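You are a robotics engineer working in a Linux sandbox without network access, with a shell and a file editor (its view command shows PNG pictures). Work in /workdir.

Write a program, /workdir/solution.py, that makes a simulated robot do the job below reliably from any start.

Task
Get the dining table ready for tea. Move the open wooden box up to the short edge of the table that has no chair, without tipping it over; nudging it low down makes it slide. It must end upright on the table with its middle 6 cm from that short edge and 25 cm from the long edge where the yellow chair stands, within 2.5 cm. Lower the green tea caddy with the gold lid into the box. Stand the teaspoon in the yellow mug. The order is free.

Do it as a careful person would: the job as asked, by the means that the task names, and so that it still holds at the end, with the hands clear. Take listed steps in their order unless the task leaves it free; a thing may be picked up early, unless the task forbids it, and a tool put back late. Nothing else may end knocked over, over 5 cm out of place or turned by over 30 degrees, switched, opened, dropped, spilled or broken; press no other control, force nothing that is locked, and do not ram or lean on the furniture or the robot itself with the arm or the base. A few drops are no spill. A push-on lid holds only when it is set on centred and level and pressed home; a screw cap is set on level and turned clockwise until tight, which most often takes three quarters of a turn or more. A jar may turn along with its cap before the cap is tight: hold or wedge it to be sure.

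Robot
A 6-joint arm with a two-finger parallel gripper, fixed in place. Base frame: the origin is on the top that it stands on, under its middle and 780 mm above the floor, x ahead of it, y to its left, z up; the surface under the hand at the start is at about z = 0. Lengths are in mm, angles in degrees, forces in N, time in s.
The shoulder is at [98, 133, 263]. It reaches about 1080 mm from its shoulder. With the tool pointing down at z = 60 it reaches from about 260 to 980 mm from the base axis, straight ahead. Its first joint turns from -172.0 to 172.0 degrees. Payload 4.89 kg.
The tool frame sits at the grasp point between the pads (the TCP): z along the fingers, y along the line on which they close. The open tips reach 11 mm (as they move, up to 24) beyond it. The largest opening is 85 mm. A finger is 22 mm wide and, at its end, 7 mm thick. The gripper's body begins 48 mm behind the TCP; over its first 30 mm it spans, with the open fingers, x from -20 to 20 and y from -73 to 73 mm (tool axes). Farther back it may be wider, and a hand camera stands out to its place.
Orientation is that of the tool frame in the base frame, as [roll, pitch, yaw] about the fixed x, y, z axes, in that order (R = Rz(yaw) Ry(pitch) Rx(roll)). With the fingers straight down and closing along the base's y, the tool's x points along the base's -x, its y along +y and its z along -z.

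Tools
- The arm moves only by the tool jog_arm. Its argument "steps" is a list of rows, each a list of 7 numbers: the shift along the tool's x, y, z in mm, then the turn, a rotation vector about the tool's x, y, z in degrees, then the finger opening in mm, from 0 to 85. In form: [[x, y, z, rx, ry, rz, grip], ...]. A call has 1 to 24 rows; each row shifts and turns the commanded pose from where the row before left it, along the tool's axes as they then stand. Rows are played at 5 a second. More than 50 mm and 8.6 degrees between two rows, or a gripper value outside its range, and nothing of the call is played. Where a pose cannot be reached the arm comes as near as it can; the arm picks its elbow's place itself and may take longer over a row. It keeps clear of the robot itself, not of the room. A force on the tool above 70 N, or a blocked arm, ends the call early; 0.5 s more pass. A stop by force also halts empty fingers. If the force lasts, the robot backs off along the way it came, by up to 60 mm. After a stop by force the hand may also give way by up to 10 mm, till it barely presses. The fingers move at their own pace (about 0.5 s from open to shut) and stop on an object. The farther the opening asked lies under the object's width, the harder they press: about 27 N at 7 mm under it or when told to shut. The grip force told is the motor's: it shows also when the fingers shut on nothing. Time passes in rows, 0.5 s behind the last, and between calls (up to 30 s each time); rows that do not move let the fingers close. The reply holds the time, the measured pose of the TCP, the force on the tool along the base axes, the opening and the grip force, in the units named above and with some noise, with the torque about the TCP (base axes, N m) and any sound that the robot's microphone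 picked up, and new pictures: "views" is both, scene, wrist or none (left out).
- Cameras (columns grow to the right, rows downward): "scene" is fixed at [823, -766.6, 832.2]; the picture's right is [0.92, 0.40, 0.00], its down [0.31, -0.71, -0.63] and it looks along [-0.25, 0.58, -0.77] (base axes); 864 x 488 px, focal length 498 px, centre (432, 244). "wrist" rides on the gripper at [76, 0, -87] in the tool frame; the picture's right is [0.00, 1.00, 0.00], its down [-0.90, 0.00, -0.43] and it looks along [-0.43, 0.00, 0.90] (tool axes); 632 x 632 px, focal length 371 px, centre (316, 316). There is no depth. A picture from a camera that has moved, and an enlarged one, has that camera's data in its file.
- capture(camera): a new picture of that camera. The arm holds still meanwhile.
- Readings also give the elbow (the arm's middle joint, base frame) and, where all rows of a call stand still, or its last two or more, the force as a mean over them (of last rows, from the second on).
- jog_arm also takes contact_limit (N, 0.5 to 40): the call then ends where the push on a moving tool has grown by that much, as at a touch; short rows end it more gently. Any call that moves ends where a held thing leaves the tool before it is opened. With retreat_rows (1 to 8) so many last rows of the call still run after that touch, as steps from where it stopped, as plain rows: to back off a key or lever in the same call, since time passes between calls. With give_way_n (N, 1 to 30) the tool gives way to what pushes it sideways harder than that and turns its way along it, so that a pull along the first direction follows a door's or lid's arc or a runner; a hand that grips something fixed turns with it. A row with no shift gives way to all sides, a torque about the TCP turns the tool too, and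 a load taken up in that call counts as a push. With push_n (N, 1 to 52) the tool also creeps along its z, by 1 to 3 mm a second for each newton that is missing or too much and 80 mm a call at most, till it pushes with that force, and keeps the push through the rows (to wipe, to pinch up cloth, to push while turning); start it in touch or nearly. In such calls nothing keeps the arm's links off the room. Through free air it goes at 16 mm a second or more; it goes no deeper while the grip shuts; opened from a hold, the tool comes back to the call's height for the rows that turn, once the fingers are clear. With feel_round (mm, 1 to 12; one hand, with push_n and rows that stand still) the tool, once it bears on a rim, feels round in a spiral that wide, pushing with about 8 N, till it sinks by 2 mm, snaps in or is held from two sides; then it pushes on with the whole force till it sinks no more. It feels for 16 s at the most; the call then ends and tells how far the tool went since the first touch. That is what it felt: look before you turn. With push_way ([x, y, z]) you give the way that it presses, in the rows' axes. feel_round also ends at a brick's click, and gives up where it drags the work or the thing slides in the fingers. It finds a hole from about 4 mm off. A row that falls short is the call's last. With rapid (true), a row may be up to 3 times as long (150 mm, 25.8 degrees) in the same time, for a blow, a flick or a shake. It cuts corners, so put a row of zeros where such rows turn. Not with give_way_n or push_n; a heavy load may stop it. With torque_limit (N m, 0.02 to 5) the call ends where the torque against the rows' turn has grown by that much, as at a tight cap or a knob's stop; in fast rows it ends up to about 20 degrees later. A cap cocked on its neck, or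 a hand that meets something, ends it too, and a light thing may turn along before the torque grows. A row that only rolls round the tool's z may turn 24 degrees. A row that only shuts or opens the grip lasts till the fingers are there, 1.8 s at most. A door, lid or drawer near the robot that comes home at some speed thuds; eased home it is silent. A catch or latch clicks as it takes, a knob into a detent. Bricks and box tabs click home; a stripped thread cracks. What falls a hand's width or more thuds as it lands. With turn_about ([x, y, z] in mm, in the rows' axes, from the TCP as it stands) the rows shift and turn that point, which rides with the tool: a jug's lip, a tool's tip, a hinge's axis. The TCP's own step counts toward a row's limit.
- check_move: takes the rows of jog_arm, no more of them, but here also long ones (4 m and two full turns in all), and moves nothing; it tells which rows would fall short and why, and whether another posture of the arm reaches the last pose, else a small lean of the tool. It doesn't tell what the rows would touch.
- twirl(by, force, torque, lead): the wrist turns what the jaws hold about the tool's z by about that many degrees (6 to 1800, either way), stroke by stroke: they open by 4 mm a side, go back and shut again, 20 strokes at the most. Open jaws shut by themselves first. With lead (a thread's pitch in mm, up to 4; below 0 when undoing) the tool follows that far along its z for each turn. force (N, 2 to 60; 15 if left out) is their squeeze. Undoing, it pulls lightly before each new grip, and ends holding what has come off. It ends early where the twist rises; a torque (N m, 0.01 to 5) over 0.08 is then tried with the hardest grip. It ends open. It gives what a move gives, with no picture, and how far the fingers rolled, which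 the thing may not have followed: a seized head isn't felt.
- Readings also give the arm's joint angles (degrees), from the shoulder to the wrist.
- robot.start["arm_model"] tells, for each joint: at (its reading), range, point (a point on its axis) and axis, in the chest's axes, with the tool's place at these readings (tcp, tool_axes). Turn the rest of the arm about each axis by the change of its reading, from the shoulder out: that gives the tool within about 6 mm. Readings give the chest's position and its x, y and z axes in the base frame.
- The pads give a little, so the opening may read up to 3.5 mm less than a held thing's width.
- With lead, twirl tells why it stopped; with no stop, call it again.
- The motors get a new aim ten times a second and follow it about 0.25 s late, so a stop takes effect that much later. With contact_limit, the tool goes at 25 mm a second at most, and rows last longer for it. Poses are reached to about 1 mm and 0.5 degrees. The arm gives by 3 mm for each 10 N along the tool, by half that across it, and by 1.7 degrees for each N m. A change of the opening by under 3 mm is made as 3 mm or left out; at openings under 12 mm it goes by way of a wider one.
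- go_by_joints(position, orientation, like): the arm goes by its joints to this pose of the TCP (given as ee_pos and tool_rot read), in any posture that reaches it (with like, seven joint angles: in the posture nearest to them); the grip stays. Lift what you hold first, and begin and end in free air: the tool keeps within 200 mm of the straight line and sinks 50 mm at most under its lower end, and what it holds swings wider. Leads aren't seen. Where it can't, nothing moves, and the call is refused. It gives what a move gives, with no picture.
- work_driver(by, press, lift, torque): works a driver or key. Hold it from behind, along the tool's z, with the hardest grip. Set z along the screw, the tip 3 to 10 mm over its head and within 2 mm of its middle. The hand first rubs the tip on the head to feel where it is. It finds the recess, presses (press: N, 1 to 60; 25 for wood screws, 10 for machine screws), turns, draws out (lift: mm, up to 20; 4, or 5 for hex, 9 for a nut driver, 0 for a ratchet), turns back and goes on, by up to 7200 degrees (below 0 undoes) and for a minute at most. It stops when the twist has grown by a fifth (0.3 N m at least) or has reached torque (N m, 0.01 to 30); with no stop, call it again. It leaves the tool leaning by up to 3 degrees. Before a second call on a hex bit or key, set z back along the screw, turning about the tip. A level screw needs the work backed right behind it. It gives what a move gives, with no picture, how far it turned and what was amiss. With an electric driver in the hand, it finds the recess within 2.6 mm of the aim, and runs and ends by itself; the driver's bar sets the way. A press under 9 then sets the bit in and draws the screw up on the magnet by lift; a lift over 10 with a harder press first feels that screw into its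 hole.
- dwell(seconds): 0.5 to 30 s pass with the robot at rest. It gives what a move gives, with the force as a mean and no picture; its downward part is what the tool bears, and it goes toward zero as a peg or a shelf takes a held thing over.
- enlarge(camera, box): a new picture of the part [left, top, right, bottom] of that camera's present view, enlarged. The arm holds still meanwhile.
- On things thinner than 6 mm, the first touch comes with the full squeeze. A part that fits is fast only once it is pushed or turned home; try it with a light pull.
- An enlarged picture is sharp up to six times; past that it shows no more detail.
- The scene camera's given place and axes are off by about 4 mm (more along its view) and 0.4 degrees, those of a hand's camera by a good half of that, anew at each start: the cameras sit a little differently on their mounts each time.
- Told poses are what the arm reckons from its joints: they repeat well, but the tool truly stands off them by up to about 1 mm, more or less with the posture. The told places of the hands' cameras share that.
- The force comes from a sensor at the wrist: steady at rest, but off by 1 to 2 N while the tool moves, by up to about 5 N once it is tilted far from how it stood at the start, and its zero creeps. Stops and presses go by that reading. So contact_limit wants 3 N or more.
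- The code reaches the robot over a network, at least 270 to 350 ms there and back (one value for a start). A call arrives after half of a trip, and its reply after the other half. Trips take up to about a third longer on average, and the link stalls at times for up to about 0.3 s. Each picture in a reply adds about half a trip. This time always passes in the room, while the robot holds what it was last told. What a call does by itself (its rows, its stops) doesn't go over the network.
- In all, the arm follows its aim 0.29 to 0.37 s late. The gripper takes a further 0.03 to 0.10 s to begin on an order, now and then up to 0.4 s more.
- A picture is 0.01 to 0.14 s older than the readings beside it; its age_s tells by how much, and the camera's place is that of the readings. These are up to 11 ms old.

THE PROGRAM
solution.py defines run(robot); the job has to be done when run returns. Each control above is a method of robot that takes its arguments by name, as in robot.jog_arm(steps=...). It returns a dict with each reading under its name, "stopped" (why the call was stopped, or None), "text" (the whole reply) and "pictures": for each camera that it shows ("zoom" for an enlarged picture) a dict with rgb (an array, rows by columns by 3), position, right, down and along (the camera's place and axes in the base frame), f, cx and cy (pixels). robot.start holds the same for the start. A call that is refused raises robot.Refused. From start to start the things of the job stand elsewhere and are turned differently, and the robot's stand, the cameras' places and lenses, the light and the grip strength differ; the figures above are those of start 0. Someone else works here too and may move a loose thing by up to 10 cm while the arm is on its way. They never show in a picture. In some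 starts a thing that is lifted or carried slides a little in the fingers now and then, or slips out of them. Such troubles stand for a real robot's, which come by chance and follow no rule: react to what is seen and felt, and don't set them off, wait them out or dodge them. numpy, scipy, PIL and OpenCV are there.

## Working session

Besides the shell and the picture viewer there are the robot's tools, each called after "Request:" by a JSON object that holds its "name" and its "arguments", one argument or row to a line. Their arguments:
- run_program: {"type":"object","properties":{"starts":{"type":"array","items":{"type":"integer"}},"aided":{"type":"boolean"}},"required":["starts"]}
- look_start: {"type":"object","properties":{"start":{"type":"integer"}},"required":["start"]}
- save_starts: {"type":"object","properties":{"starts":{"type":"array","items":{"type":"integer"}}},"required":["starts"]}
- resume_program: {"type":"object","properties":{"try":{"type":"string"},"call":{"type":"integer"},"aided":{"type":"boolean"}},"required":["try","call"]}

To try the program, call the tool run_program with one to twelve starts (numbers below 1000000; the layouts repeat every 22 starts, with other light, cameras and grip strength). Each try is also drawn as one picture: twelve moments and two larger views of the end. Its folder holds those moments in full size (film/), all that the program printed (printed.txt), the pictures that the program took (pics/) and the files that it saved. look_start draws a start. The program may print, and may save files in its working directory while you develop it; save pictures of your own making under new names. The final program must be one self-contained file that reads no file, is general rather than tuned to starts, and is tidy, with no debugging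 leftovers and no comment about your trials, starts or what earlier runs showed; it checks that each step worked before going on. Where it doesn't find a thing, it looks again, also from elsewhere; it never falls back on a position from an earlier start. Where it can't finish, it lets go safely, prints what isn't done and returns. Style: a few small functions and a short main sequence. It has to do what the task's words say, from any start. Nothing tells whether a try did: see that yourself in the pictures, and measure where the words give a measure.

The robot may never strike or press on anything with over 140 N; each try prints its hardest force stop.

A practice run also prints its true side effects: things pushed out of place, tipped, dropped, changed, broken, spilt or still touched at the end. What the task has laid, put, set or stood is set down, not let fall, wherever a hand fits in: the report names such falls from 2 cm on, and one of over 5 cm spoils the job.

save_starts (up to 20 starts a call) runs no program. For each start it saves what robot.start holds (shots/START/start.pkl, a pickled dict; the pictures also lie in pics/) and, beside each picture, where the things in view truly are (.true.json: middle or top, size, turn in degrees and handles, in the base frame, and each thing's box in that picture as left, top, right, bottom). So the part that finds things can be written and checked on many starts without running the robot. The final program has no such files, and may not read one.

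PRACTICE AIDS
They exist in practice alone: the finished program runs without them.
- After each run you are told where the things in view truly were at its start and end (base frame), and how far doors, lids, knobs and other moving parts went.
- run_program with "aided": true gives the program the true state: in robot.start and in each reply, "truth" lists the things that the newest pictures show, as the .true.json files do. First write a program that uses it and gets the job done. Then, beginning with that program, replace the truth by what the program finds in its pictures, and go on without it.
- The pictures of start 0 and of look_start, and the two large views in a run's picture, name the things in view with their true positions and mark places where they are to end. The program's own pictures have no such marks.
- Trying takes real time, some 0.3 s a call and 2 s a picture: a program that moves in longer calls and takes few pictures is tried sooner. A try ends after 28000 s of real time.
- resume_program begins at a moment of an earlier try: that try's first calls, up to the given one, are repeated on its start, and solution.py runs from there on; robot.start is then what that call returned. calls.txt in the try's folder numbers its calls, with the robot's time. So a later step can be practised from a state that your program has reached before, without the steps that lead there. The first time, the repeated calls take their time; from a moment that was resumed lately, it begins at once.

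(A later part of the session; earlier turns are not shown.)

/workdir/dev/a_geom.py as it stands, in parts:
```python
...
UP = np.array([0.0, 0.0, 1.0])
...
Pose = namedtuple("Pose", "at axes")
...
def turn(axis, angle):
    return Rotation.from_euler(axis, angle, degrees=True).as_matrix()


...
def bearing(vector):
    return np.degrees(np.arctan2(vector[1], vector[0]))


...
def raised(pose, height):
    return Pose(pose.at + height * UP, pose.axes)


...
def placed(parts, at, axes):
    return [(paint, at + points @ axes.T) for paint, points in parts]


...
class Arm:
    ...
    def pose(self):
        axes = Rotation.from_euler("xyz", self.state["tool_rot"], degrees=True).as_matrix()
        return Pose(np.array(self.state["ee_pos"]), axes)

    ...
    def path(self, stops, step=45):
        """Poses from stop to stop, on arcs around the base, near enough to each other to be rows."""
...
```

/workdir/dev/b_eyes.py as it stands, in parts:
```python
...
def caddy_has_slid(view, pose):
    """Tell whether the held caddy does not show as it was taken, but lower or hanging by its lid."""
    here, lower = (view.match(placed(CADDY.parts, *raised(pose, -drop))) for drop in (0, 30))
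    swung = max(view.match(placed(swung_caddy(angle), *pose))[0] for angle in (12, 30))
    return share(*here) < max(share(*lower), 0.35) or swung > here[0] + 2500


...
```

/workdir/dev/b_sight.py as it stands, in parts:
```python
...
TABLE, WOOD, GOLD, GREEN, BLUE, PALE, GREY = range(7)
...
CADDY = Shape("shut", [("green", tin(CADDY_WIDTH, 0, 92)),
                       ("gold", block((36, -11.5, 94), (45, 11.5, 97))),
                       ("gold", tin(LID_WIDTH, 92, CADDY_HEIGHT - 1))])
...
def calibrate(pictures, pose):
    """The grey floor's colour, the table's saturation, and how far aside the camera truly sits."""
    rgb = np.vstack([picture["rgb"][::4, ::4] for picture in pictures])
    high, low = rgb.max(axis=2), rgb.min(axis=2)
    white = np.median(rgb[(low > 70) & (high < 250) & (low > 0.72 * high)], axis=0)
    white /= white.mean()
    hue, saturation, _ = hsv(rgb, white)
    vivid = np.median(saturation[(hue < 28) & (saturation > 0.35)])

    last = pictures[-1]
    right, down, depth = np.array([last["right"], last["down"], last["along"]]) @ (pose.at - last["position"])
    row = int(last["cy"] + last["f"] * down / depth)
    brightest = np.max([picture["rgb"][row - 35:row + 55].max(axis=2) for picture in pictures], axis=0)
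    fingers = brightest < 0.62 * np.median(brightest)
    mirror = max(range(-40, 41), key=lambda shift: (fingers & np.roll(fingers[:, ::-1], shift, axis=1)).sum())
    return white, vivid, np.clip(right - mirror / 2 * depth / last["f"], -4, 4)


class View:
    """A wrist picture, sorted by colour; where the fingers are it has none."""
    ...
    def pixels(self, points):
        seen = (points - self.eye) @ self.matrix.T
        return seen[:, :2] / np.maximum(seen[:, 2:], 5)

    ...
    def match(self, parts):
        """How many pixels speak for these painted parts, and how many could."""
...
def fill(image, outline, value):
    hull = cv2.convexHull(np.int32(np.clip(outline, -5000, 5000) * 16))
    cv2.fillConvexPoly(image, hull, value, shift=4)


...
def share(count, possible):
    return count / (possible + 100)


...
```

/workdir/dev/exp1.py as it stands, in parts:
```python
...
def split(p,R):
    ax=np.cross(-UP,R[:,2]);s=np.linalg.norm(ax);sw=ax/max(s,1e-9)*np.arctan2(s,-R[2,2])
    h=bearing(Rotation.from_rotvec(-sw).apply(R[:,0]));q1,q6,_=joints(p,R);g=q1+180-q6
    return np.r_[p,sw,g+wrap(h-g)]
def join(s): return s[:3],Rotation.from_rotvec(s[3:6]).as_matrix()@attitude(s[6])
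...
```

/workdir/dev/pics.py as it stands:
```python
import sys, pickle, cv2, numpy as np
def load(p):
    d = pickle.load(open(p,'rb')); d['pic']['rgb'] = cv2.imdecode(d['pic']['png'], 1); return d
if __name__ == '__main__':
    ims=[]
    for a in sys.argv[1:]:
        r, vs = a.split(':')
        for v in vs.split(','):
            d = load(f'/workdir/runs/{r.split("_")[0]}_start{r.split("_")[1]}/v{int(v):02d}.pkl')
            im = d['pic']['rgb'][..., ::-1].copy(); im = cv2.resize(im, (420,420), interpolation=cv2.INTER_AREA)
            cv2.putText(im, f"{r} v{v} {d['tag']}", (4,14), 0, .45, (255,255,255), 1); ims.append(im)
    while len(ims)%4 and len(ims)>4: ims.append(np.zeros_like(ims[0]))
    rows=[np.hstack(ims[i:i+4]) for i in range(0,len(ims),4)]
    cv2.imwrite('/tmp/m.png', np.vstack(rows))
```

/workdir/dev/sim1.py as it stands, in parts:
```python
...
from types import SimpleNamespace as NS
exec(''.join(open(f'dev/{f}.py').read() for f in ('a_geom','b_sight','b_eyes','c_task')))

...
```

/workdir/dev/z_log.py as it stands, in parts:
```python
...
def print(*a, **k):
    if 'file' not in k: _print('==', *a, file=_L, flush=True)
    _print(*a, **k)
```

Request:
{"name": "run_program", "arguments": {
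  "starts": [3000,3001,3002,3003,3004,3005,3006,3007,3008,3009,3010,3013]
}}

```text
start 3000: the program ran to its end; ended at 208 s after 86 calls; force stops 0; side effects: none; picture: runs/049_start3000/film.png
truly, at the start (base frame, mm): wooden tea box middle [651.0, -325.0, 43.0], turned -45.0 degrees; dining table top [293.0, 74.0, 0.0], turned -46.0 degrees; green tea caddy middle [382.0, -376.0, 48.0], turned -102.0 degrees; teaspoon middle [963.0, -139.0, 6.0], turned -41.0 degrees; yellow mug middle [812.0, -62.0, 46.0], turned -45.0 degrees; green tea caddy lid middle [381.0, -376.0, 100.0], turned to -0.0 degrees (shut 0.0, open 110.0)
truly, at the end (base frame, mm): wooden tea box middle [575.0, -560.0, 43.0], turned -47.0 degrees; dining table top [293.0, 74.0, 0.0], turned -46.0 degrees; green tea caddy middle [575.0, -556.0, 54.0], turned -137.0 degrees; teaspoon middle [817.0, -51.0, 65.0], turned 81.0 degrees; yellow mug middle [812.0, -62.0, 46.0], turned -45.0 degrees; green tea caddy lid middle [574.0, -555.0, 106.0], turned to -0.0 degrees (shut 0.0, open 110.0)
truly, parts that move: green tea caddy lid turns from 0 (shut) to 110 (open) degrees: -0 at the start, -0 to -0 on the way, -0 at the end
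The table is ready for tea.

start 3001: the program ran to its end; ended at 312 s after 132 calls; force stops 0; side effects: none; picture: runs/049_start3001/film.png
truly, at the start (base frame, mm): wooden tea box middle [524.0, -430.0, 43.0], turned -45.0 degrees; dining table top [364.0, 74.0, 0.0], turned -46.0 degrees; green tea caddy middle [394.0, -541.0, 48.0], turned -121.0 degrees; teaspoon middle [584.0, -164.0, 6.0], turned 20.0 degrees; yellow mug middle [883.0, -62.0, 46.0], turned -45.0 degrees; green tea caddy lid middle [393.0, -541.0, 100.0], turned to -0.0 degrees (shut 0.0, open 110.0); coaster middle [333.0, 55.0, 4.0], turned -45.0 degrees
truly, at the end (base frame, mm): wooden tea box middle [642.0, -552.0, 43.0], turned -47.0 degrees; green tea caddy middle [641.0, -551.0, 54.0], turned -137.0 degrees; teaspoon middle [886.0, -49.0, 65.0], turned 47.0 degrees; yellow mug middle [883.0, -62.0, 46.0], turned -45.0 degrees; green tea caddy lid middle [640.0, -551.0, 106.0], turned to -0.0 degrees (shut 0.0, open 110.0)
truly, parts that move: green tea caddy lid turns from 0 (shut) to 110 (open) degrees: -0 at the start, -0 to -0 on the way, -0 at the end
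Trouble: the spoon slipped out of the fingers.
Trouble: the spoon slipped out of the fingers.
The table is ready for tea.

start 3002: the program ran to its end; ended at 201 s after 84 calls; force stops 0; side effects: none; picture: runs/049_start3002/film.png
truly, at the start (base frame, mm): wooden tea box middle [687.0, -481.0, 43.0], turned -45.0 degrees; dining table top [329.0, 39.0, 0.0], turned -46.0 degrees; green tea caddy middle [306.0, -540.0, 48.0], turned 70.0 degrees; teaspoon middle [701.0, -275.0, 6.0], turned 103.0 degrees; yellow mug middle [848.0, -98.0, 46.0], turned -45.0 degrees
truly, at the end (base frame, mm): wooden tea box middle [605.0, -582.0, 43.0], turned -47.0 degrees; dining table top [329.0, 39.0, 0.0], turned -46.0 degrees; green tea caddy middle [607.0, -580.0, 54.0], turned 43.0 degrees; teaspoon middle [851.0, -85.0, 65.0], turned 66.0 degrees; yellow mug middle [848.0, -98.0, 46.0], turned -45.0 degrees; green tea caddy lid middle [607.0, -581.0, 106.0], turned to -0.0 degrees (shut 0.0, open 110.0)
truly, parts that move: green tea caddy lid turns from 0 (shut) to 110 (open) degrees: -0 at the start, -0 to -0 on the way, -0 at the end
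The table is ready for tea.

start 3003: the program ran to its end; ended at 223 s after 87 calls; force stops 0; side effects: none; picture: runs/049_start3003/film.png
truly, at the start (base frame, mm): wooden tea box middle [649.0, -273.0, 43.0], turned -45.0 degrees; dining table top [364.0, 74.0, 0.0], turned -47.0 degrees; green tea caddy middle [456.0, -292.0, 48.0], turned 116.0 degrees; teaspoon middle [793.0, -385.0, 6.0], turned -127.0 degrees; yellow mug middle [883.0, -63.0, 46.0], turned -45.0 degrees; green tea caddy lid middle [457.0, -292.0, 100.0], turned to -0.0 degrees (shut 0.0, open 110.0)
truly, at the end (base frame, mm): wooden tea box middle [643.0, -551.0, 43.0], turned -46.0 degrees; dining table top [364.0, 74.0, 0.0], turned -47.0 degrees; green tea caddy middle [643.0, -550.0, 54.0], turned 44.0 degrees; teaspoon middle [887.0, -50.0, 65.0], turned 68.0 degrees; yellow mug middle [883.0, -63.0, 46.0], turned -45.0 degrees; green tea caddy lid middle [643.0, -550.0, 106.0], turned to -0.0 degrees (shut 0.0, open 110.0)
truly, parts that move: green tea caddy lid turns from 0 (shut) to 110 (open) degrees: -0 at the start, -0 to -0 on the way, -0 at the end
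The table is ready for tea.

start 3004: the program ran to its end; ended at 213 s after 86 calls; force stops 0; side effects: none; picture: runs/049_start3004/film.png
truly, at the start (base frame, mm): wooden tea box middle [697.0, -374.0, 43.0], turned -45.0 degrees; dining table top [329.0, 110.0, 0.0], turned -47.0 degrees; green tea caddy middle [392.0, -230.0, 48.0], turned -32.0 degrees; teaspoon middle [927.0, -168.0, 6.0], turned -102.0 degrees; yellow mug middle [848.0, -27.0, 46.0], turned -45.0 degrees; green tea caddy lid middle [392.0, -230.0, 100.0], turned to -0.0 degrees (shut 0.0, open 110.0)
truly, at the end (base frame, mm): wooden tea box middle [605.0, -516.0, 43.0], turned -46.0 degrees; dining table top [329.0, 110.0, 0.0], turned -47.0 degrees; green tea caddy middle [602.0, -514.0, 54.0], turned 44.0 degrees; teaspoon middle [850.0, -15.0, 65.0], turned 47.0 degrees; yellow mug middle [848.0, -27.0, 46.0], turned -45.0 degrees; green tea caddy lid middle [603.0, -514.0, 106.0], turned to -0.0 degrees (shut 0.0, open 110.0)
truly, parts that move: green tea caddy lid turns from 0 (shut) to 110 (open) degrees: -0 at the start, -0 to -0 on the way, -0 at the end
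The table is ready for tea.

start 3005: the program ran to its end; ended at 4281 s after 1884 calls; force stops 0; side effects: none; picture: runs/049_start3005/film.png
truly, at the start (base frame, mm): wooden tea box middle [534.0, -590.0, 43.0], turned -45.0 degrees; dining table top [364.0, 74.0, 0.0], turned -46.0 degrees; green tea caddy middle [432.0, -499.0, 48.0], turned 124.0 degrees; teaspoon middle [645.0, -191.0, 6.0], turned 177.0 degrees; yellow mug middle [883.0, -62.0, 46.0], turned -45.0 degrees
truly, at the end (base frame, mm): dining table top [364.0, 74.0, 0.0], turned -46.0 degrees; green tea caddy middle [536.0, -405.0, 37.0], turned -130.0 degrees; teaspoon middle [886.0, -50.0, 65.0], turned 119.0 degrees; yellow mug middle [883.0, -62.0, 46.0], turned -45.0 degrees
truly, parts that move: green tea caddy lid turns from 0 (shut) to 110 (open) degrees: -0 at the start, -0 to 60.7 on the way, 19.2 at the end
Trouble: the spoon slipped out of the fingers.
Trouble: the spoon slipped out of the fingers.
Trouble: the box is not where it was.
Trouble: the caddy slipped out of the fingers.
Trouble: the box is nowhere to be seen.
Trouble: the box is nowhere to be seen.
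Trouble: the box is nowhere to be seen.
Trouble: the box is nowhere to be seen.
Trouble: the box is nowhere to be seen.
Trouble: the box is nowhere to be seen.
Trouble: the box is nowhere to be seen.
Trouble: the box is nowhere to be seen.
Trouble: the box is nowhere to be seen.
Trouble: the box is nowhere to be seen.
Trouble: the box is nowhere to be seen.
Trouble: the box is nowhere to be seen.
Trouble: the box is nowhere to be seen.
Trouble: the box is nowhere to be seen.
Trouble: the box is nowhere to be seen.
Trouble: the box is nowhere to be seen.
Trouble: the box is nowhere to be seen.
Trouble: the box is nowhere to be seen.
Trouble: the box is nowhere to be seen.
Trouble: the box is nowhere to be seen.
Trouble: the box is nowhere to be seen.
Trouble: the box is nowhere to be seen.
Trouble: the box is nowhere to be seen.
Trouble: the box is nowhere to be seen.
Trouble: the box is nowhere to be seen.
Trouble: the box is nowhere to be seen.
Trouble: the box is nowhere to be seen.
Trouble: the box is nowhere to be seen.
Trouble: the box is nowhere to be seen.
Trouble: the box is nowhere to be seen.
Trouble: the box is nowhere to be seen.
Trouble: the box is nowhere to be seen.
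Trouble: the box is nowhere to be seen.
Trouble: the box is nowhere to be seen.
Trouble: the box is nowhere to be seen.
Not done: lower the caddy into the box; move the box to the table's edge

start 3006: the program ran to its end; ended at 210 s after 85 calls; force stops 0; side effects: none; picture: runs/049_start3006/film.png
truly, at the start (base frame, mm): wooden tea box middle [536.0, -387.0, 43.0], turned -45.0 degrees; green tea caddy middle [490.0, -712.0, 48.0], turned -88.0 degrees; teaspoon middle [638.0, -122.0, 6.0], turned 59.0 degrees; yellow mug middle [883.0, -133.0, 46.0], turned -45.0 degrees
truly, at the end (base frame, mm): wooden tea box middle [637.0, -614.0, 43.0], turned -47.0 degrees; green tea caddy middle [634.0, -612.0, 54.0], turned -137.0 degrees; teaspoon middle [886.0, -122.0, 64.0], turned 83.0 degrees; yellow mug middle [883.0, -133.0, 46.0], turned -45.0 degrees; green tea caddy lid middle [634.0, -612.0, 106.0], turned to -0.0 degrees (shut 0.0, open 110.0)
truly, parts that move: green tea caddy lid turns from 0 (shut) to 110 (open) degrees: -0 at the start, -0 to -0 on the way, -0 at the end
The table is ready for tea.

start 3007: the program ran to its end; ended at 317 s after 121 calls; force stops 0; side effects: none; picture: runs/049_start3007/film.png
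truly, at the start (base frame, mm): wooden tea box middle [539.0, -153.0, 43.0], turned -45.0 degrees; dining table top [329.0, 110.0, 0.0], turned -46.0 degrees; green tea caddy middle [292.0, -472.0, 48.0], turned -76.0 degrees; teaspoon middle [853.0, -306.0, 6.0], turned -49.0 degrees; yellow mug middle [848.0, -27.0, 46.0], turned -45.0 degrees
truly, at the end (base frame, mm): wooden tea box middle [606.0, -516.0, 43.0], turned -47.0 degrees; dining table top [329.0, 110.0, 0.0], turned -46.0 degrees; green tea caddy middle [604.0, -515.0, 54.0], turned 43.0 degrees; yellow mug middle [848.0, -27.0, 46.0], turned -45.0 degrees; green tea caddy lid middle [605.0, -515.0, 106.0], turned to -0.0 degrees (shut 0.0, open 110.0)
truly, parts that move: green tea caddy lid turns from 0 (shut) to 110 (open) degrees: -0 at the start, -0 to -0 on the way, -0 at the end
Trouble: the spoon has slid in the fingers.
The table is ready for tea.

start 3008: the program ran to its end; ended at 215 s after 92 calls; force stops 0; side effects: none; picture: runs/049_start3008/film.png
truly, at the start (base frame, mm): wooden tea box middle [616.0, -399.0, 43.0], turned -45.0 degrees; dining table top [293.0, 4.0, 0.0], turned -46.0 degrees; green tea caddy middle [264.0, -613.0, 48.0], turned -159.0 degrees; teaspoon middle [551.0, -212.0, 6.0], turned 32.0 degrees; yellow mug middle [812.0, -133.0, 46.0], turned -45.0 degrees; coaster middle [262.0, -16.0, 4.0], turned -45.0 degrees
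truly, at the end (base frame, mm): wooden tea box middle [568.0, -618.0, 43.0], turned -47.0 degrees; dining table top [293.0, 4.0, 0.0], turned -46.0 degrees; green tea caddy middle [567.0, -616.0, 54.0], turned -137.0 degrees; teaspoon middle [814.0, -122.0, 63.0], turned 82.0 degrees; yellow mug middle [812.0, -133.0, 46.0], turned -45.0 degrees; green tea caddy lid middle [566.0, -615.0, 106.0], turned to -0.0 degrees (shut 0.0, open 110.0)
truly, parts that move: green tea caddy lid turns from 0 (shut) to 110 (open) degrees: -0 at the start, -0 to -0 on the way, -0 at the end
The table is ready for tea.

start 3009: the program ran to its end; ended at 185 s after 76 calls; force stops 0; side effects: none; picture: runs/049_start3009/film.png
truly, at the start (base frame, mm): wooden tea box middle [745.0, -408.0, 43.0], turned -45.0 degrees; dining table top [293.0, 74.0, 0.0], turned -46.0 degrees; green tea caddy middle [293.0, -566.0, 48.0], turned -118.0 degrees; teaspoon middle [512.0, -219.0, 6.0], turned 149.0 degrees; yellow mug middle [812.0, -62.0, 46.0], turned -45.0 degrees; green tea caddy lid middle [292.0, -565.0, 100.0], turned to -0.0 degrees (shut 0.0, open 110.0)
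truly, at the end (base frame, mm): wooden tea box middle [573.0, -559.0, 43.0], turned -47.0 degrees; dining table top [293.0, 74.0, 0.0], turned -46.0 degrees; green tea caddy middle [573.0, -560.0, 54.0], turned -137.0 degrees; teaspoon middle [819.0, -52.0, 66.0], turned 79.0 degrees; yellow mug middle [812.0, -62.0, 46.0], turned -45.0 degrees; green tea caddy lid middle [572.0, -559.0, 106.0], turned to -0.0 degrees (shut 0.0, open 110.0)
truly, parts that move: green tea caddy lid turns from 0 (shut) to 110 (open) degrees: -0 at the start, -0 to 1.5 on the way, -0 at the end
The table is ready for tea.

start 3010: the program ran to its end; ended at 233 s after 95 calls; force stops 0; side effects: none; picture: runs/049_start3010/film.png
truly, at the start (base frame, mm): wooden tea box middle [554.0, -485.0, 43.0], turned -45.0 degrees; dining table top [364.0, 74.0, 0.0], turned -47.0 degrees; green tea caddy middle [447.0, -270.0, 48.0], turned 38.0 degrees; teaspoon middle [743.0, -285.0, 6.0], turned -142.0 degrees; yellow mug middle [883.0, -63.0, 46.0], turned -45.0 degrees; green tea caddy lid middle [447.0, -271.0, 100.0], turned to -0.0 degrees (shut 0.0, open 110.0); coaster middle [333.0, 54.0, 4.0], turned -45.0 degrees
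truly, at the end (base frame, mm): wooden tea box middle [641.0, -554.0, 43.0], turned -46.0 degrees; dining table top [364.0, 74.0, 0.0], turned -47.0 degrees; green tea caddy middle [642.0, -553.0, 54.0], turned 43.0 degrees; teaspoon middle [889.0, -52.0, 66.0], turned 74.0 degrees; yellow mug middle [883.0, -63.0, 46.0], turned -45.0 degrees; green tea caddy lid middle [643.0, -553.0, 106.0], turned to -0.0 degrees (shut 0.0, open 110.0)
truly, parts that move: green tea caddy lid turns from 0 (shut) to 110 (open) degrees: -0 at the start, -0 to -0 on the way, -0 at the end
The table is ready for tea.

start 3013: the program ran to its end; ended at 258 s after 105 calls; force stops 0; side effects: none; picture: runs/049_start3013/film.png
truly, at the start (base frame, mm): wooden tea box middle [857.0, -436.0, 43.0], turned -45.0 degrees; green tea caddy middle [361.0, -571.0, 48.0], turned -121.0 degrees; teaspoon middle [761.0, -260.0, 6.0], turned 101.0 degrees; yellow mug middle [918.0, -98.0, 46.0], turned -45.0 degrees; green tea caddy lid middle [361.0, -570.0, 100.0], turned to -0.0 degrees (shut 0.0, open 110.0)
truly, at the end (base frame, mm): wooden tea box middle [679.0, -590.0, 43.0], turned -47.0 degrees; green tea caddy middle [678.0, -589.0, 54.0], turned -137.0 degrees; teaspoon middle [922.0, -85.0, 64.0], turned 84.0 degrees; yellow mug middle [918.0, -98.0, 46.0], turned -45.0 degrees; green tea caddy lid middle [677.0, -589.0, 106.0], turned to -0.0 degrees (shut 0.0, open 110.0)
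truly, parts that move: green tea caddy lid turns from 0 (shut) to 110 (open) degrees: -0 at the start, -0 to -0 on the way, -0 at the end
Trouble: there is no room to lower the caddy into the box.
The table is ready for tea.
```

```bash
cd /workdir && python3 - <<'E'
import cv2,glob,numpy as np,os
fs=sorted(glob.glob('runs/049_start3005/pics/*wrist.png'),key=lambda f:int(os.path.basename(f).split('_')[0]))
print(len(fs))
ims=[]
for f in fs[1:6]+fs[30:49]:
    im=cv2.resize(cv2.imread(f),(260,260),interpolation=cv2.INTER_AREA)
    cv2.putText(im,f.split('/')[-1][:4],(4,14),0,.5,(255,255,255),1); ims.append(im)
cv2.imwrite('/tmp/m.png',np.vstack([np.hstack(ims[i:i+6]) for i in range(0,len(ims),6)]))
E
```

```text
801
```

View /tmp/m.png

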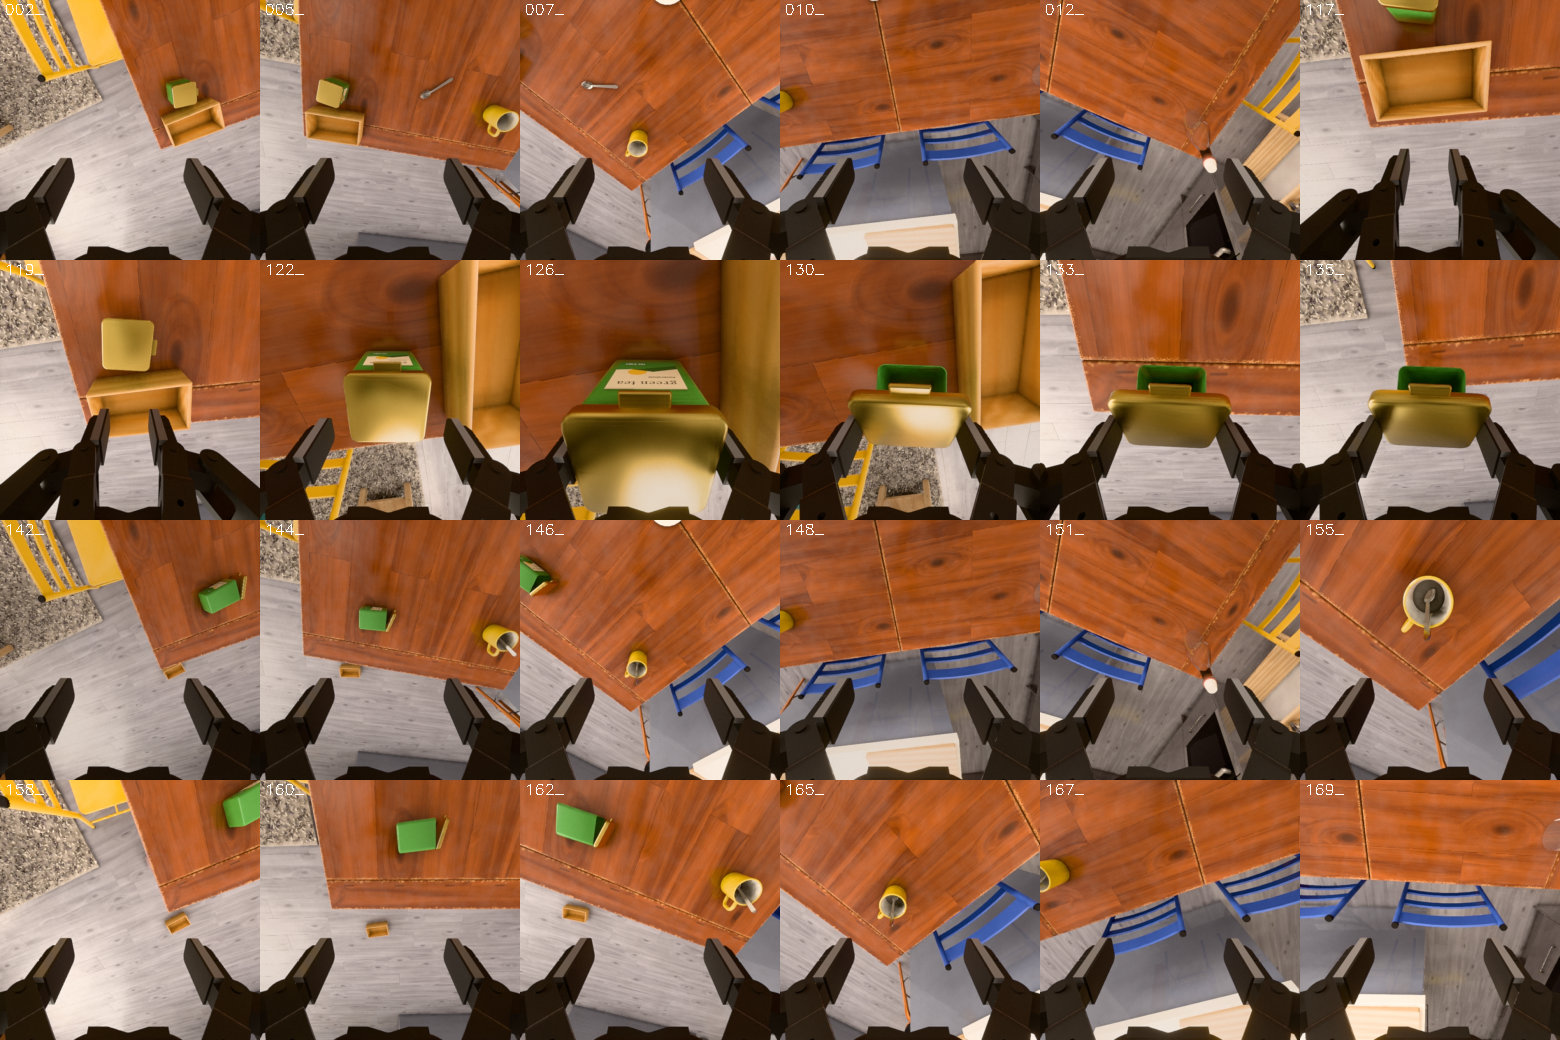

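```bash
cd /workdir && cat > dev/held.py <<'E'
import sys, glob, pickle, json, os, cv2, numpy as np
exec(''.join(open(f'dev/{f}.py').read() for f in ('a_geom','b_sight','b_eyes','c_task')))
from pics import load
def cases():
    for run in sorted(glob.glob('runs/03[5-9]*')+glob.glob('runs/04*')):
        files = sorted(glob.glob(run + '/v*.pkl'), key=lambda f: int(f.split('/v')[-1][:-4]))
        if len(files) < 6: continue
        first = [load(f) for f in files[:5]]
        cal = calibrate([d['pic'] for d in first], Pose(*first[-1]['pose']))
        for f in files[5:]:
            d = pickle.load(open(f, 'rb'))
            if not d.get('held') or d['held'][:2] != ('caddy','shut'): prev=f; continue
            d=load(f); at,axes=d['pose']; fit=Pose(*d['held'][2]); pose=Pose(at+axes@fit.at,axes@fit.axes)
            t=d['truth']['green tea caddy']
            p=load(prev)
            yield dict(id=run[5:].replace('start','')+':'+f.split('/v')[-1][:-4],pic=d['pic'],tool=d['pose'],width=d['width'],cal=cal,pose=tuple(pose),
                       drop=pose.at[2]+48-t['centre'][2],tilt=t['tilt'],tab=round(fit.axes[0,0]),prev=(p['pic'],p['pose'],p['width']))
def shot(f):
    j=json.load(open(f[:-4]+'.json')); pic={k:(np.array(v) if isinstance(v,list) else v) for k,v in j.items()}
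    pic['rgb']=cv2.imread(f)[...,::-1].copy()
    y=pic['right']; z=-0.43*pic['down']+0.90*pic['along']; z/=np.linalg.norm(z); axes=np.array([np.cross(y,z),y,z]).T
    return pic,Pose(pic['position']-axes@[76,0,-87],axes)
if __name__=='__main__':
    C=list(cases())
    R='runs/049_start3005/pics/%03d_wrist.png'
    S=[shot(R%n) for n in (2,5,7,10,12)]; cal=calibrate([s[0] for s in S],S[-1][1])
    for n in (130,133,135):
        pic,tool=shot(R%n); p=shot(R%126)
        C.append(dict(id=f'3005:{n}',pic=pic,tool=tuple(tool),width=74,cal=cal,pose=(tool.at-71*UP,turn('z',bearing(tool.axes[:,0]))),drop=60,tilt=30,tab=1,prev=(p[0],tuple(p[1]),85)))
    for c in C:
        for p in (c['pic'],c['prev'][0]):
            if 'rgb' in p: p['png']=cv2.imencode('.jpg',p.pop('rgb'),[1,98])[1]
    pickle.dump(C,open('/tmp/held.pkl','wb')); print(len(C))
E
cat runs/049_start3005/pics/130_wrist.json | tr -d '\n '; echo; python3 dev/held.py
cat > dev/held2.py <<'E'
exec(open('dev/held.py').read().split("if __name__")[0])
C=pickle.load(open('/tmp/held.pkl','rb')); rows=[]
for c in C:
    c['pic']['rgb']=cv2.imdecode(c['pic']['png'],1)
    v=View(c['pic'],Pose(*c['tool']),c['width'],c['cal']); pose=Pose(*c['pose'])
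    if pose.at[2]<85: continue
    here,lower=(v.match(placed(CADDY.parts,*raised(pose,-d))) for d in (0,30))
    body=v.match([placed(CADDY.parts,*pose)[0]]+[('any',p) for _,p in placed(CADDY.parts,*pose)[1:]])
    rows.append((c['id'],round(c['drop']),c['tilt'],c['tab'],round(share(*here),2),round(share(*lower),2),round(share(*body),2),bool(caddy_has_slid(v,pose))))
good=[r for r in rows if r[1]<12 and r[2]<6]
print(len(good),'good; here',np.percentile([r[4] for r in good],[0,2,10,50,100]),'body',np.percentile([r[6] for r in good],[0,2,10,50,100]))
for r in sorted(good,key=lambda r:r[4])[:6]: print('g',*r)
for r in rows:
    if r not in good: print(*r)
E
python3 dev/held2.py
```

```text
{"position":[493.9,-457.1,263.2],"right":[0.5605,-0.8281,0.0027],"down":[-0.7497,-0.506,0.4265],"along":[-0.3518,-0.2411,-0.9045],"f":371.3,"cx":316.0,"cy":316.0,"age_s":0.026}
158
100 good; here [0.56 0.6  0.71 0.77 0.9 ] body [-0.04    0.2692  0.38    0.52    0.94  ]
g 039_77:43 0 0 -1 0.56 0.52 -0.04 False
g 040_88:28 1 0 1 0.6 0.49 0.44 False
g 040_94:16 2 0 1 0.6 0.52 0.37 False
g 037_72:16 1 0 1 0.61 0.54 0.35 False
g 041_110:28 1 0 1 0.61 0.5 0.38 False
g 041_110:40 1 0 1 0.62 0.48 0.27 False
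037_70:20 5 6 1 0.73 0.63 0.25 False
039_82:16 67 34 1 0.26 0.28 0.04 True
040_98:25 30 38 -1 0.83 0.85 0.67 True
041_101:28 45 34 1 0.37 0.52 -0.27 True
041_105:16 40 40 1 0.6 0.7 -0.21 True
041_110:16 33 38 1 0.33 0.46 -0.37 True
3005:130 60 30 1 0.36 0.3 0.2 False
3005:133 60 30 1 0.41 0.36 0.13 False
3005:135 60 30 1 0.47 0.42 0.24 False
```

```bash
cd /workdir && cat > dev/held3.py <<'E'
exec(open('dev/held.py').read().split("if __name__")[0])
C=pickle.load(open('/tmp/held.pkl','rb')); rows=[]; ims=[]
for c in C:
    c['pic']['rgb']=cv2.imdecode(c['pic']['png'],1)
    v=View(c['pic'],Pose(*c['tool']),c['width'],c['cal']); pose=Pose(*c['pose'])
    if pose.at[2]<85: continue
    parts=placed(CADDY.parts,*pose); here=v.match(parts)
    m=np.zeros((632,632),np.uint8)
    for _,p in parts: fill(m,v.pixels(p),1)
    m=cv2.erode(m,np.ones((15,15)))
    tot=(v.colours*m).sum(axis=(1,2)); tot/=tot.sum()
    # outline of the lid
    lid=parts[-1][1]
    bad=not(c['drop']<12 and c['tilt']<6)
    rows.append((c['id'],bad,c['tab'],c['width'],round(share(*here),2),round(tot[TABLE],3),round(tot[GREEN],3),round(tot[WOOD],2)))
    if bad or c['id'] in('039_77:43','040_88:28','040_94:16'):
        im=c['pic']['rgb'][...,::-1].copy()
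        for _,p in parts: cv2.polylines(im,[cv2.convexHull(np.int32(v.pixels(p)))],True,(255,0,255),2)
        im=cv2.resize(im[150:600],(380,270),interpolation=cv2.INTER_AREA); cv2.putText(im,c['id'],(4,14),0,.5,(255,255,255),1); ims.append(im)
good=[r for r in rows if not r[1]]
for i,n in enumerate(('width','here','table','green','wood')): print(n,np.percentile([r[3+i] for r in good],[0,2,10,50,90,98,100]).round(3))
for r in rows:
    if r[1]: print(*r)
while len(ims)%4: ims.append(ims[0]*0)
cv2.imwrite('/tmp/m.png',np.vstack([np.hstack(ims[i:i+4]) for i in range(0,len(ims),4)]))
E
python3 dev/held3.py
```

```text
width [74.8   74.8   74.8   75.3   75.73  76.206 76.8  ]
here [0.56 0.6  0.71 0.77 0.85 0.86 0.9 ]
table [0.    0.    0.002 0.007 0.021 0.035 0.038]
green [0.    0.074 0.088 0.112 0.276 0.298 0.301]
wood [0.02  0.02  0.04  0.07  0.081 0.101 0.16 ]
037_70:20 True 1 74.8 0.73 0.004 0.083 0.07
039_82:16 True 1 75.7 0.26 0.095 0.076 0.08
040_98:25 True -1 75.1 0.83 0.006 0.179 0.02
041_101:28 True 1 75.6 0.37 0.082 0.0 0.05
041_105:16 True 1 75.6 0.6 0.073 0.0 0.03
041_110:16 True 1 75.6 0.33 0.13 0.0 0.04
3005:130 True 1 74 0.36 0.042 0.126 0.08
3005:133 True 1 74 0.41 0.047 0.12 0.05
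3005:135 True 1 74 0.47 0.021 0.116 0.03
```

View /tmp/m.png

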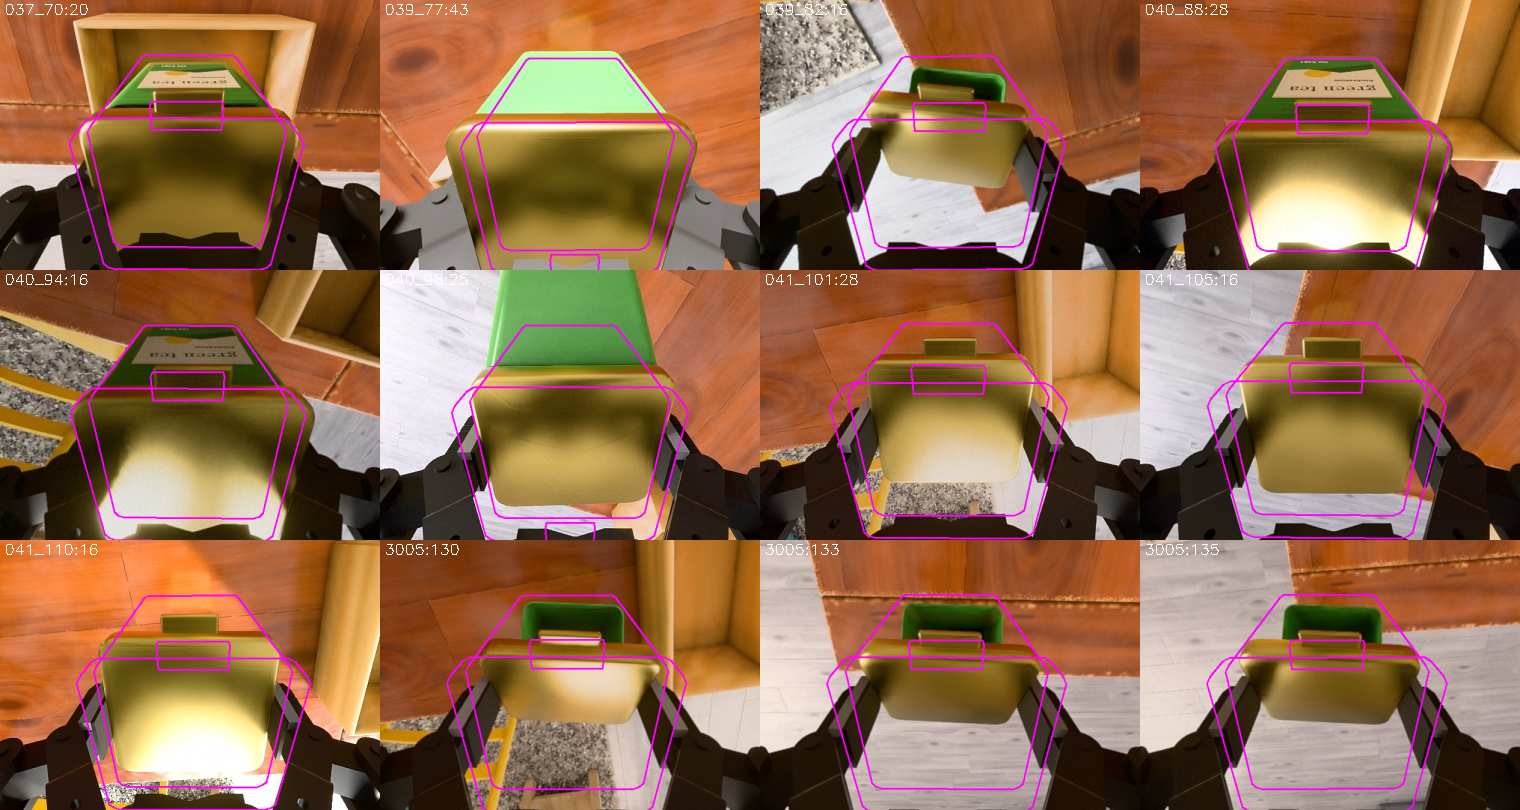

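```bash
cd /workdir && cat dev/b_eyes.py
```

```text
def floor_pattern(view, mug):
    """How sharp the edges on the mug's floor are; that of an empty mug is plain."""
    floor = np.vstack([oval(radius, radius, MUG_FLOOR) for radius in range(4, 19)]) + mug.at
    seen = gap(view.ground(view.pixels(floor), MUG_HEIGHT), mug.at) < 27
    return np.percentile(view.sample(view.edges, floor[seen]), 90) if seen.any() else 0


def spoon_has_slid(view, pose):
    """Tell whether the held spoon's bowl fails to show as an outline near where it should be."""
    edges, bowl = cv2.dilate(view.edges, np.ones((7, 7))), placed(SPOON.parts, *pose)[-1][1]
    shifts = block((-4, -4, -4), (4, 4, 4), 2)
    return max(np.percentile(view.sample(edges, bowl + shift), 30) for shift in shifts) < 0.025


def caddy_has_slid(view, pose):
    """Tell whether the held caddy does not show as it was taken, but lower or hanging by its lid."""
    here, lower = (view.match(placed(CADDY.parts, *raised(pose, -drop))) for drop in (0, 30))
    swung = max(view.match(placed(swung_caddy(angle), *pose))[0] for angle in (12, 30))
    return share(*here) < max(share(*lower), 0.35) or swung > here[0] + 2500


class Eyes:
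    """Looks with the wrist camera and keeps the places of the things."""

    def __init__(self, robot, arm):
        self.robot, self.arm = robot, arm
        self.things, self.calibration, self.table = {}, None, None
        self.spoon_was_taken = False    # from then on it may be in the mug
        self.lid_in_doubt = False       # a slip can leave the caddy's lid ajar by less than shows

    def __getitem__(self, name):
        if name not in self.things:
            raise Trouble(f"the {name} is nowhere to be seen")
        return self.things[name]

    def state(self, name):
        return self[name].shape.state if name in self.things else None

    def others(self, *names):
        return {name: place for name, place in self.things.items() if name not in names}

    def shoot(self):
        return self.robot.capture(camera="wrist")["pictures"]["wrist"], self.arm.pose, self.arm.width

    def look(self):
        """A new view, without what is held; up in the air that must still sit as it was taken."""
        view, held = View(*self.shoot(), self.calibration), self.arm.held
        if held:
            at, axes = self.arm.pose
            pose = Pose(at + axes @ held.fit.at, axes @ held.fit.axes)
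            parts = placed(held.shape.parts, *pose)
            has_slid = spoon_has_slid if held.name == "spoon" else caddy_has_slid
            if parts[0][1][:, 2].min() > BOX_HEIGHT and has_slid(view, pose):
                raise Trouble(f"the {held.name} has slid in the fingers")
            view.hide(points for paint, points in parts if paint != "not steel")
        return view

    def seek(self, name, views):
        """Find a thing beside those that could be taken for it, and keep its place."""
        for view, other in product(views, self.things.keys() & LOOKALIKES[name]):
            view.hide(points for _, points in parts_at(self[other]))
        place = find(name, views, self.table, [self[name]] if name in self.things else [])
        if place:
            self.things[name] = place
        return place

    def sweep(self, radius, height, bearings):
        """Views from an arc high over the table."""
        shots = []
        for angle in bearings[::1 if bearing(self.arm.pose.at) < 0 else -1]:
            self.arm.travel(Pose(self.arm.around(radius, angle, height), attitude(angle + 180)), self.things)
            shots.append(self.shoot())
        self.calibration = self.calibration or calibrate([shot[0] for shot in shots], self.arm.pose)
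        return [View(*shot, self.calibration) for shot in shots]

    def survey(self):
        """Find the table and the things on it; for what is missing, look again from elsewhere."""
        self.things = {}
        self.arm.grip(OPEN)
        for radius, height, widest, count in ((560, 520, 70, 5), (700, 420, 70, 7), (460, 440, 70, 6)):
            views = self.sweep(radius, height, np.linspace(-widest, widest, count))
            self.table = self.table or Table(views, self.arm.pivot)
            for name in SHAPES:
                if name not in self.things:
                    self.seek(name, views)
            if "mug" in self.things and self.spoon_was_taken:
                self.inspect("mug")
            if self.things.keys() == SHAPES.keys():
                return

    def inspect(self, name):
        """Find a thing anew from close above it, or from beside what is held."""
        at, aside = self[name].at, 100 if self.arm.held else 0
        headings = bearing(self.arm.pivot - at) + np.array([0, 45, -45, 90, -90, 135, -135])
        poses = [Pose(at - ahead * way(heading) + aside * way(heading + 90) + 260 * UP, attitude(heading))
                 for ahead in (30, -20, -70, -140) for heading in headings]
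        self.arm.travel(next((pose for pose in poses if self.arm.leeway(pose) > 5), poses[-7]), self.things)
        view = self.look()
        place = self.seek(name, [view])
        if not place:
            raise Trouble(f"the {name} is not where it was")
        if name == "mug" and self.spoon_was_taken and not self.arm.held:
            if floor_pattern(view, place) > 0.042:
                self.things["spoon"] = place._replace(shape=STOOD_SPOON)
            elif self.state("spoon") == "stood":
                del self.things["spoon"]

    def review(self):
        """Look closely at the mug, the caddy and the box once more."""
        for name in ("mug", "caddy", "box"):
            self.inspect(name)

    def stayed(self, name, tolerance):
        """Tell whether a thing has stayed, as far as the hand sees it, and correct its place."""
        last = self[name]
        views = [self.look().over(self.table, bounds(last.shape)[1][2])]
        count, possible = agreement(views, last)
        if possible < 1500:
            return True
        place = polish(views, last, 5, 0.004 * abs(count), max(0, 0.6 * count / possible))
        if share(*agreement(views, place)) < 0.2 or gap(place.at, last.at) > tolerance:
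            return False
        self.things[name] = place
        return True
```

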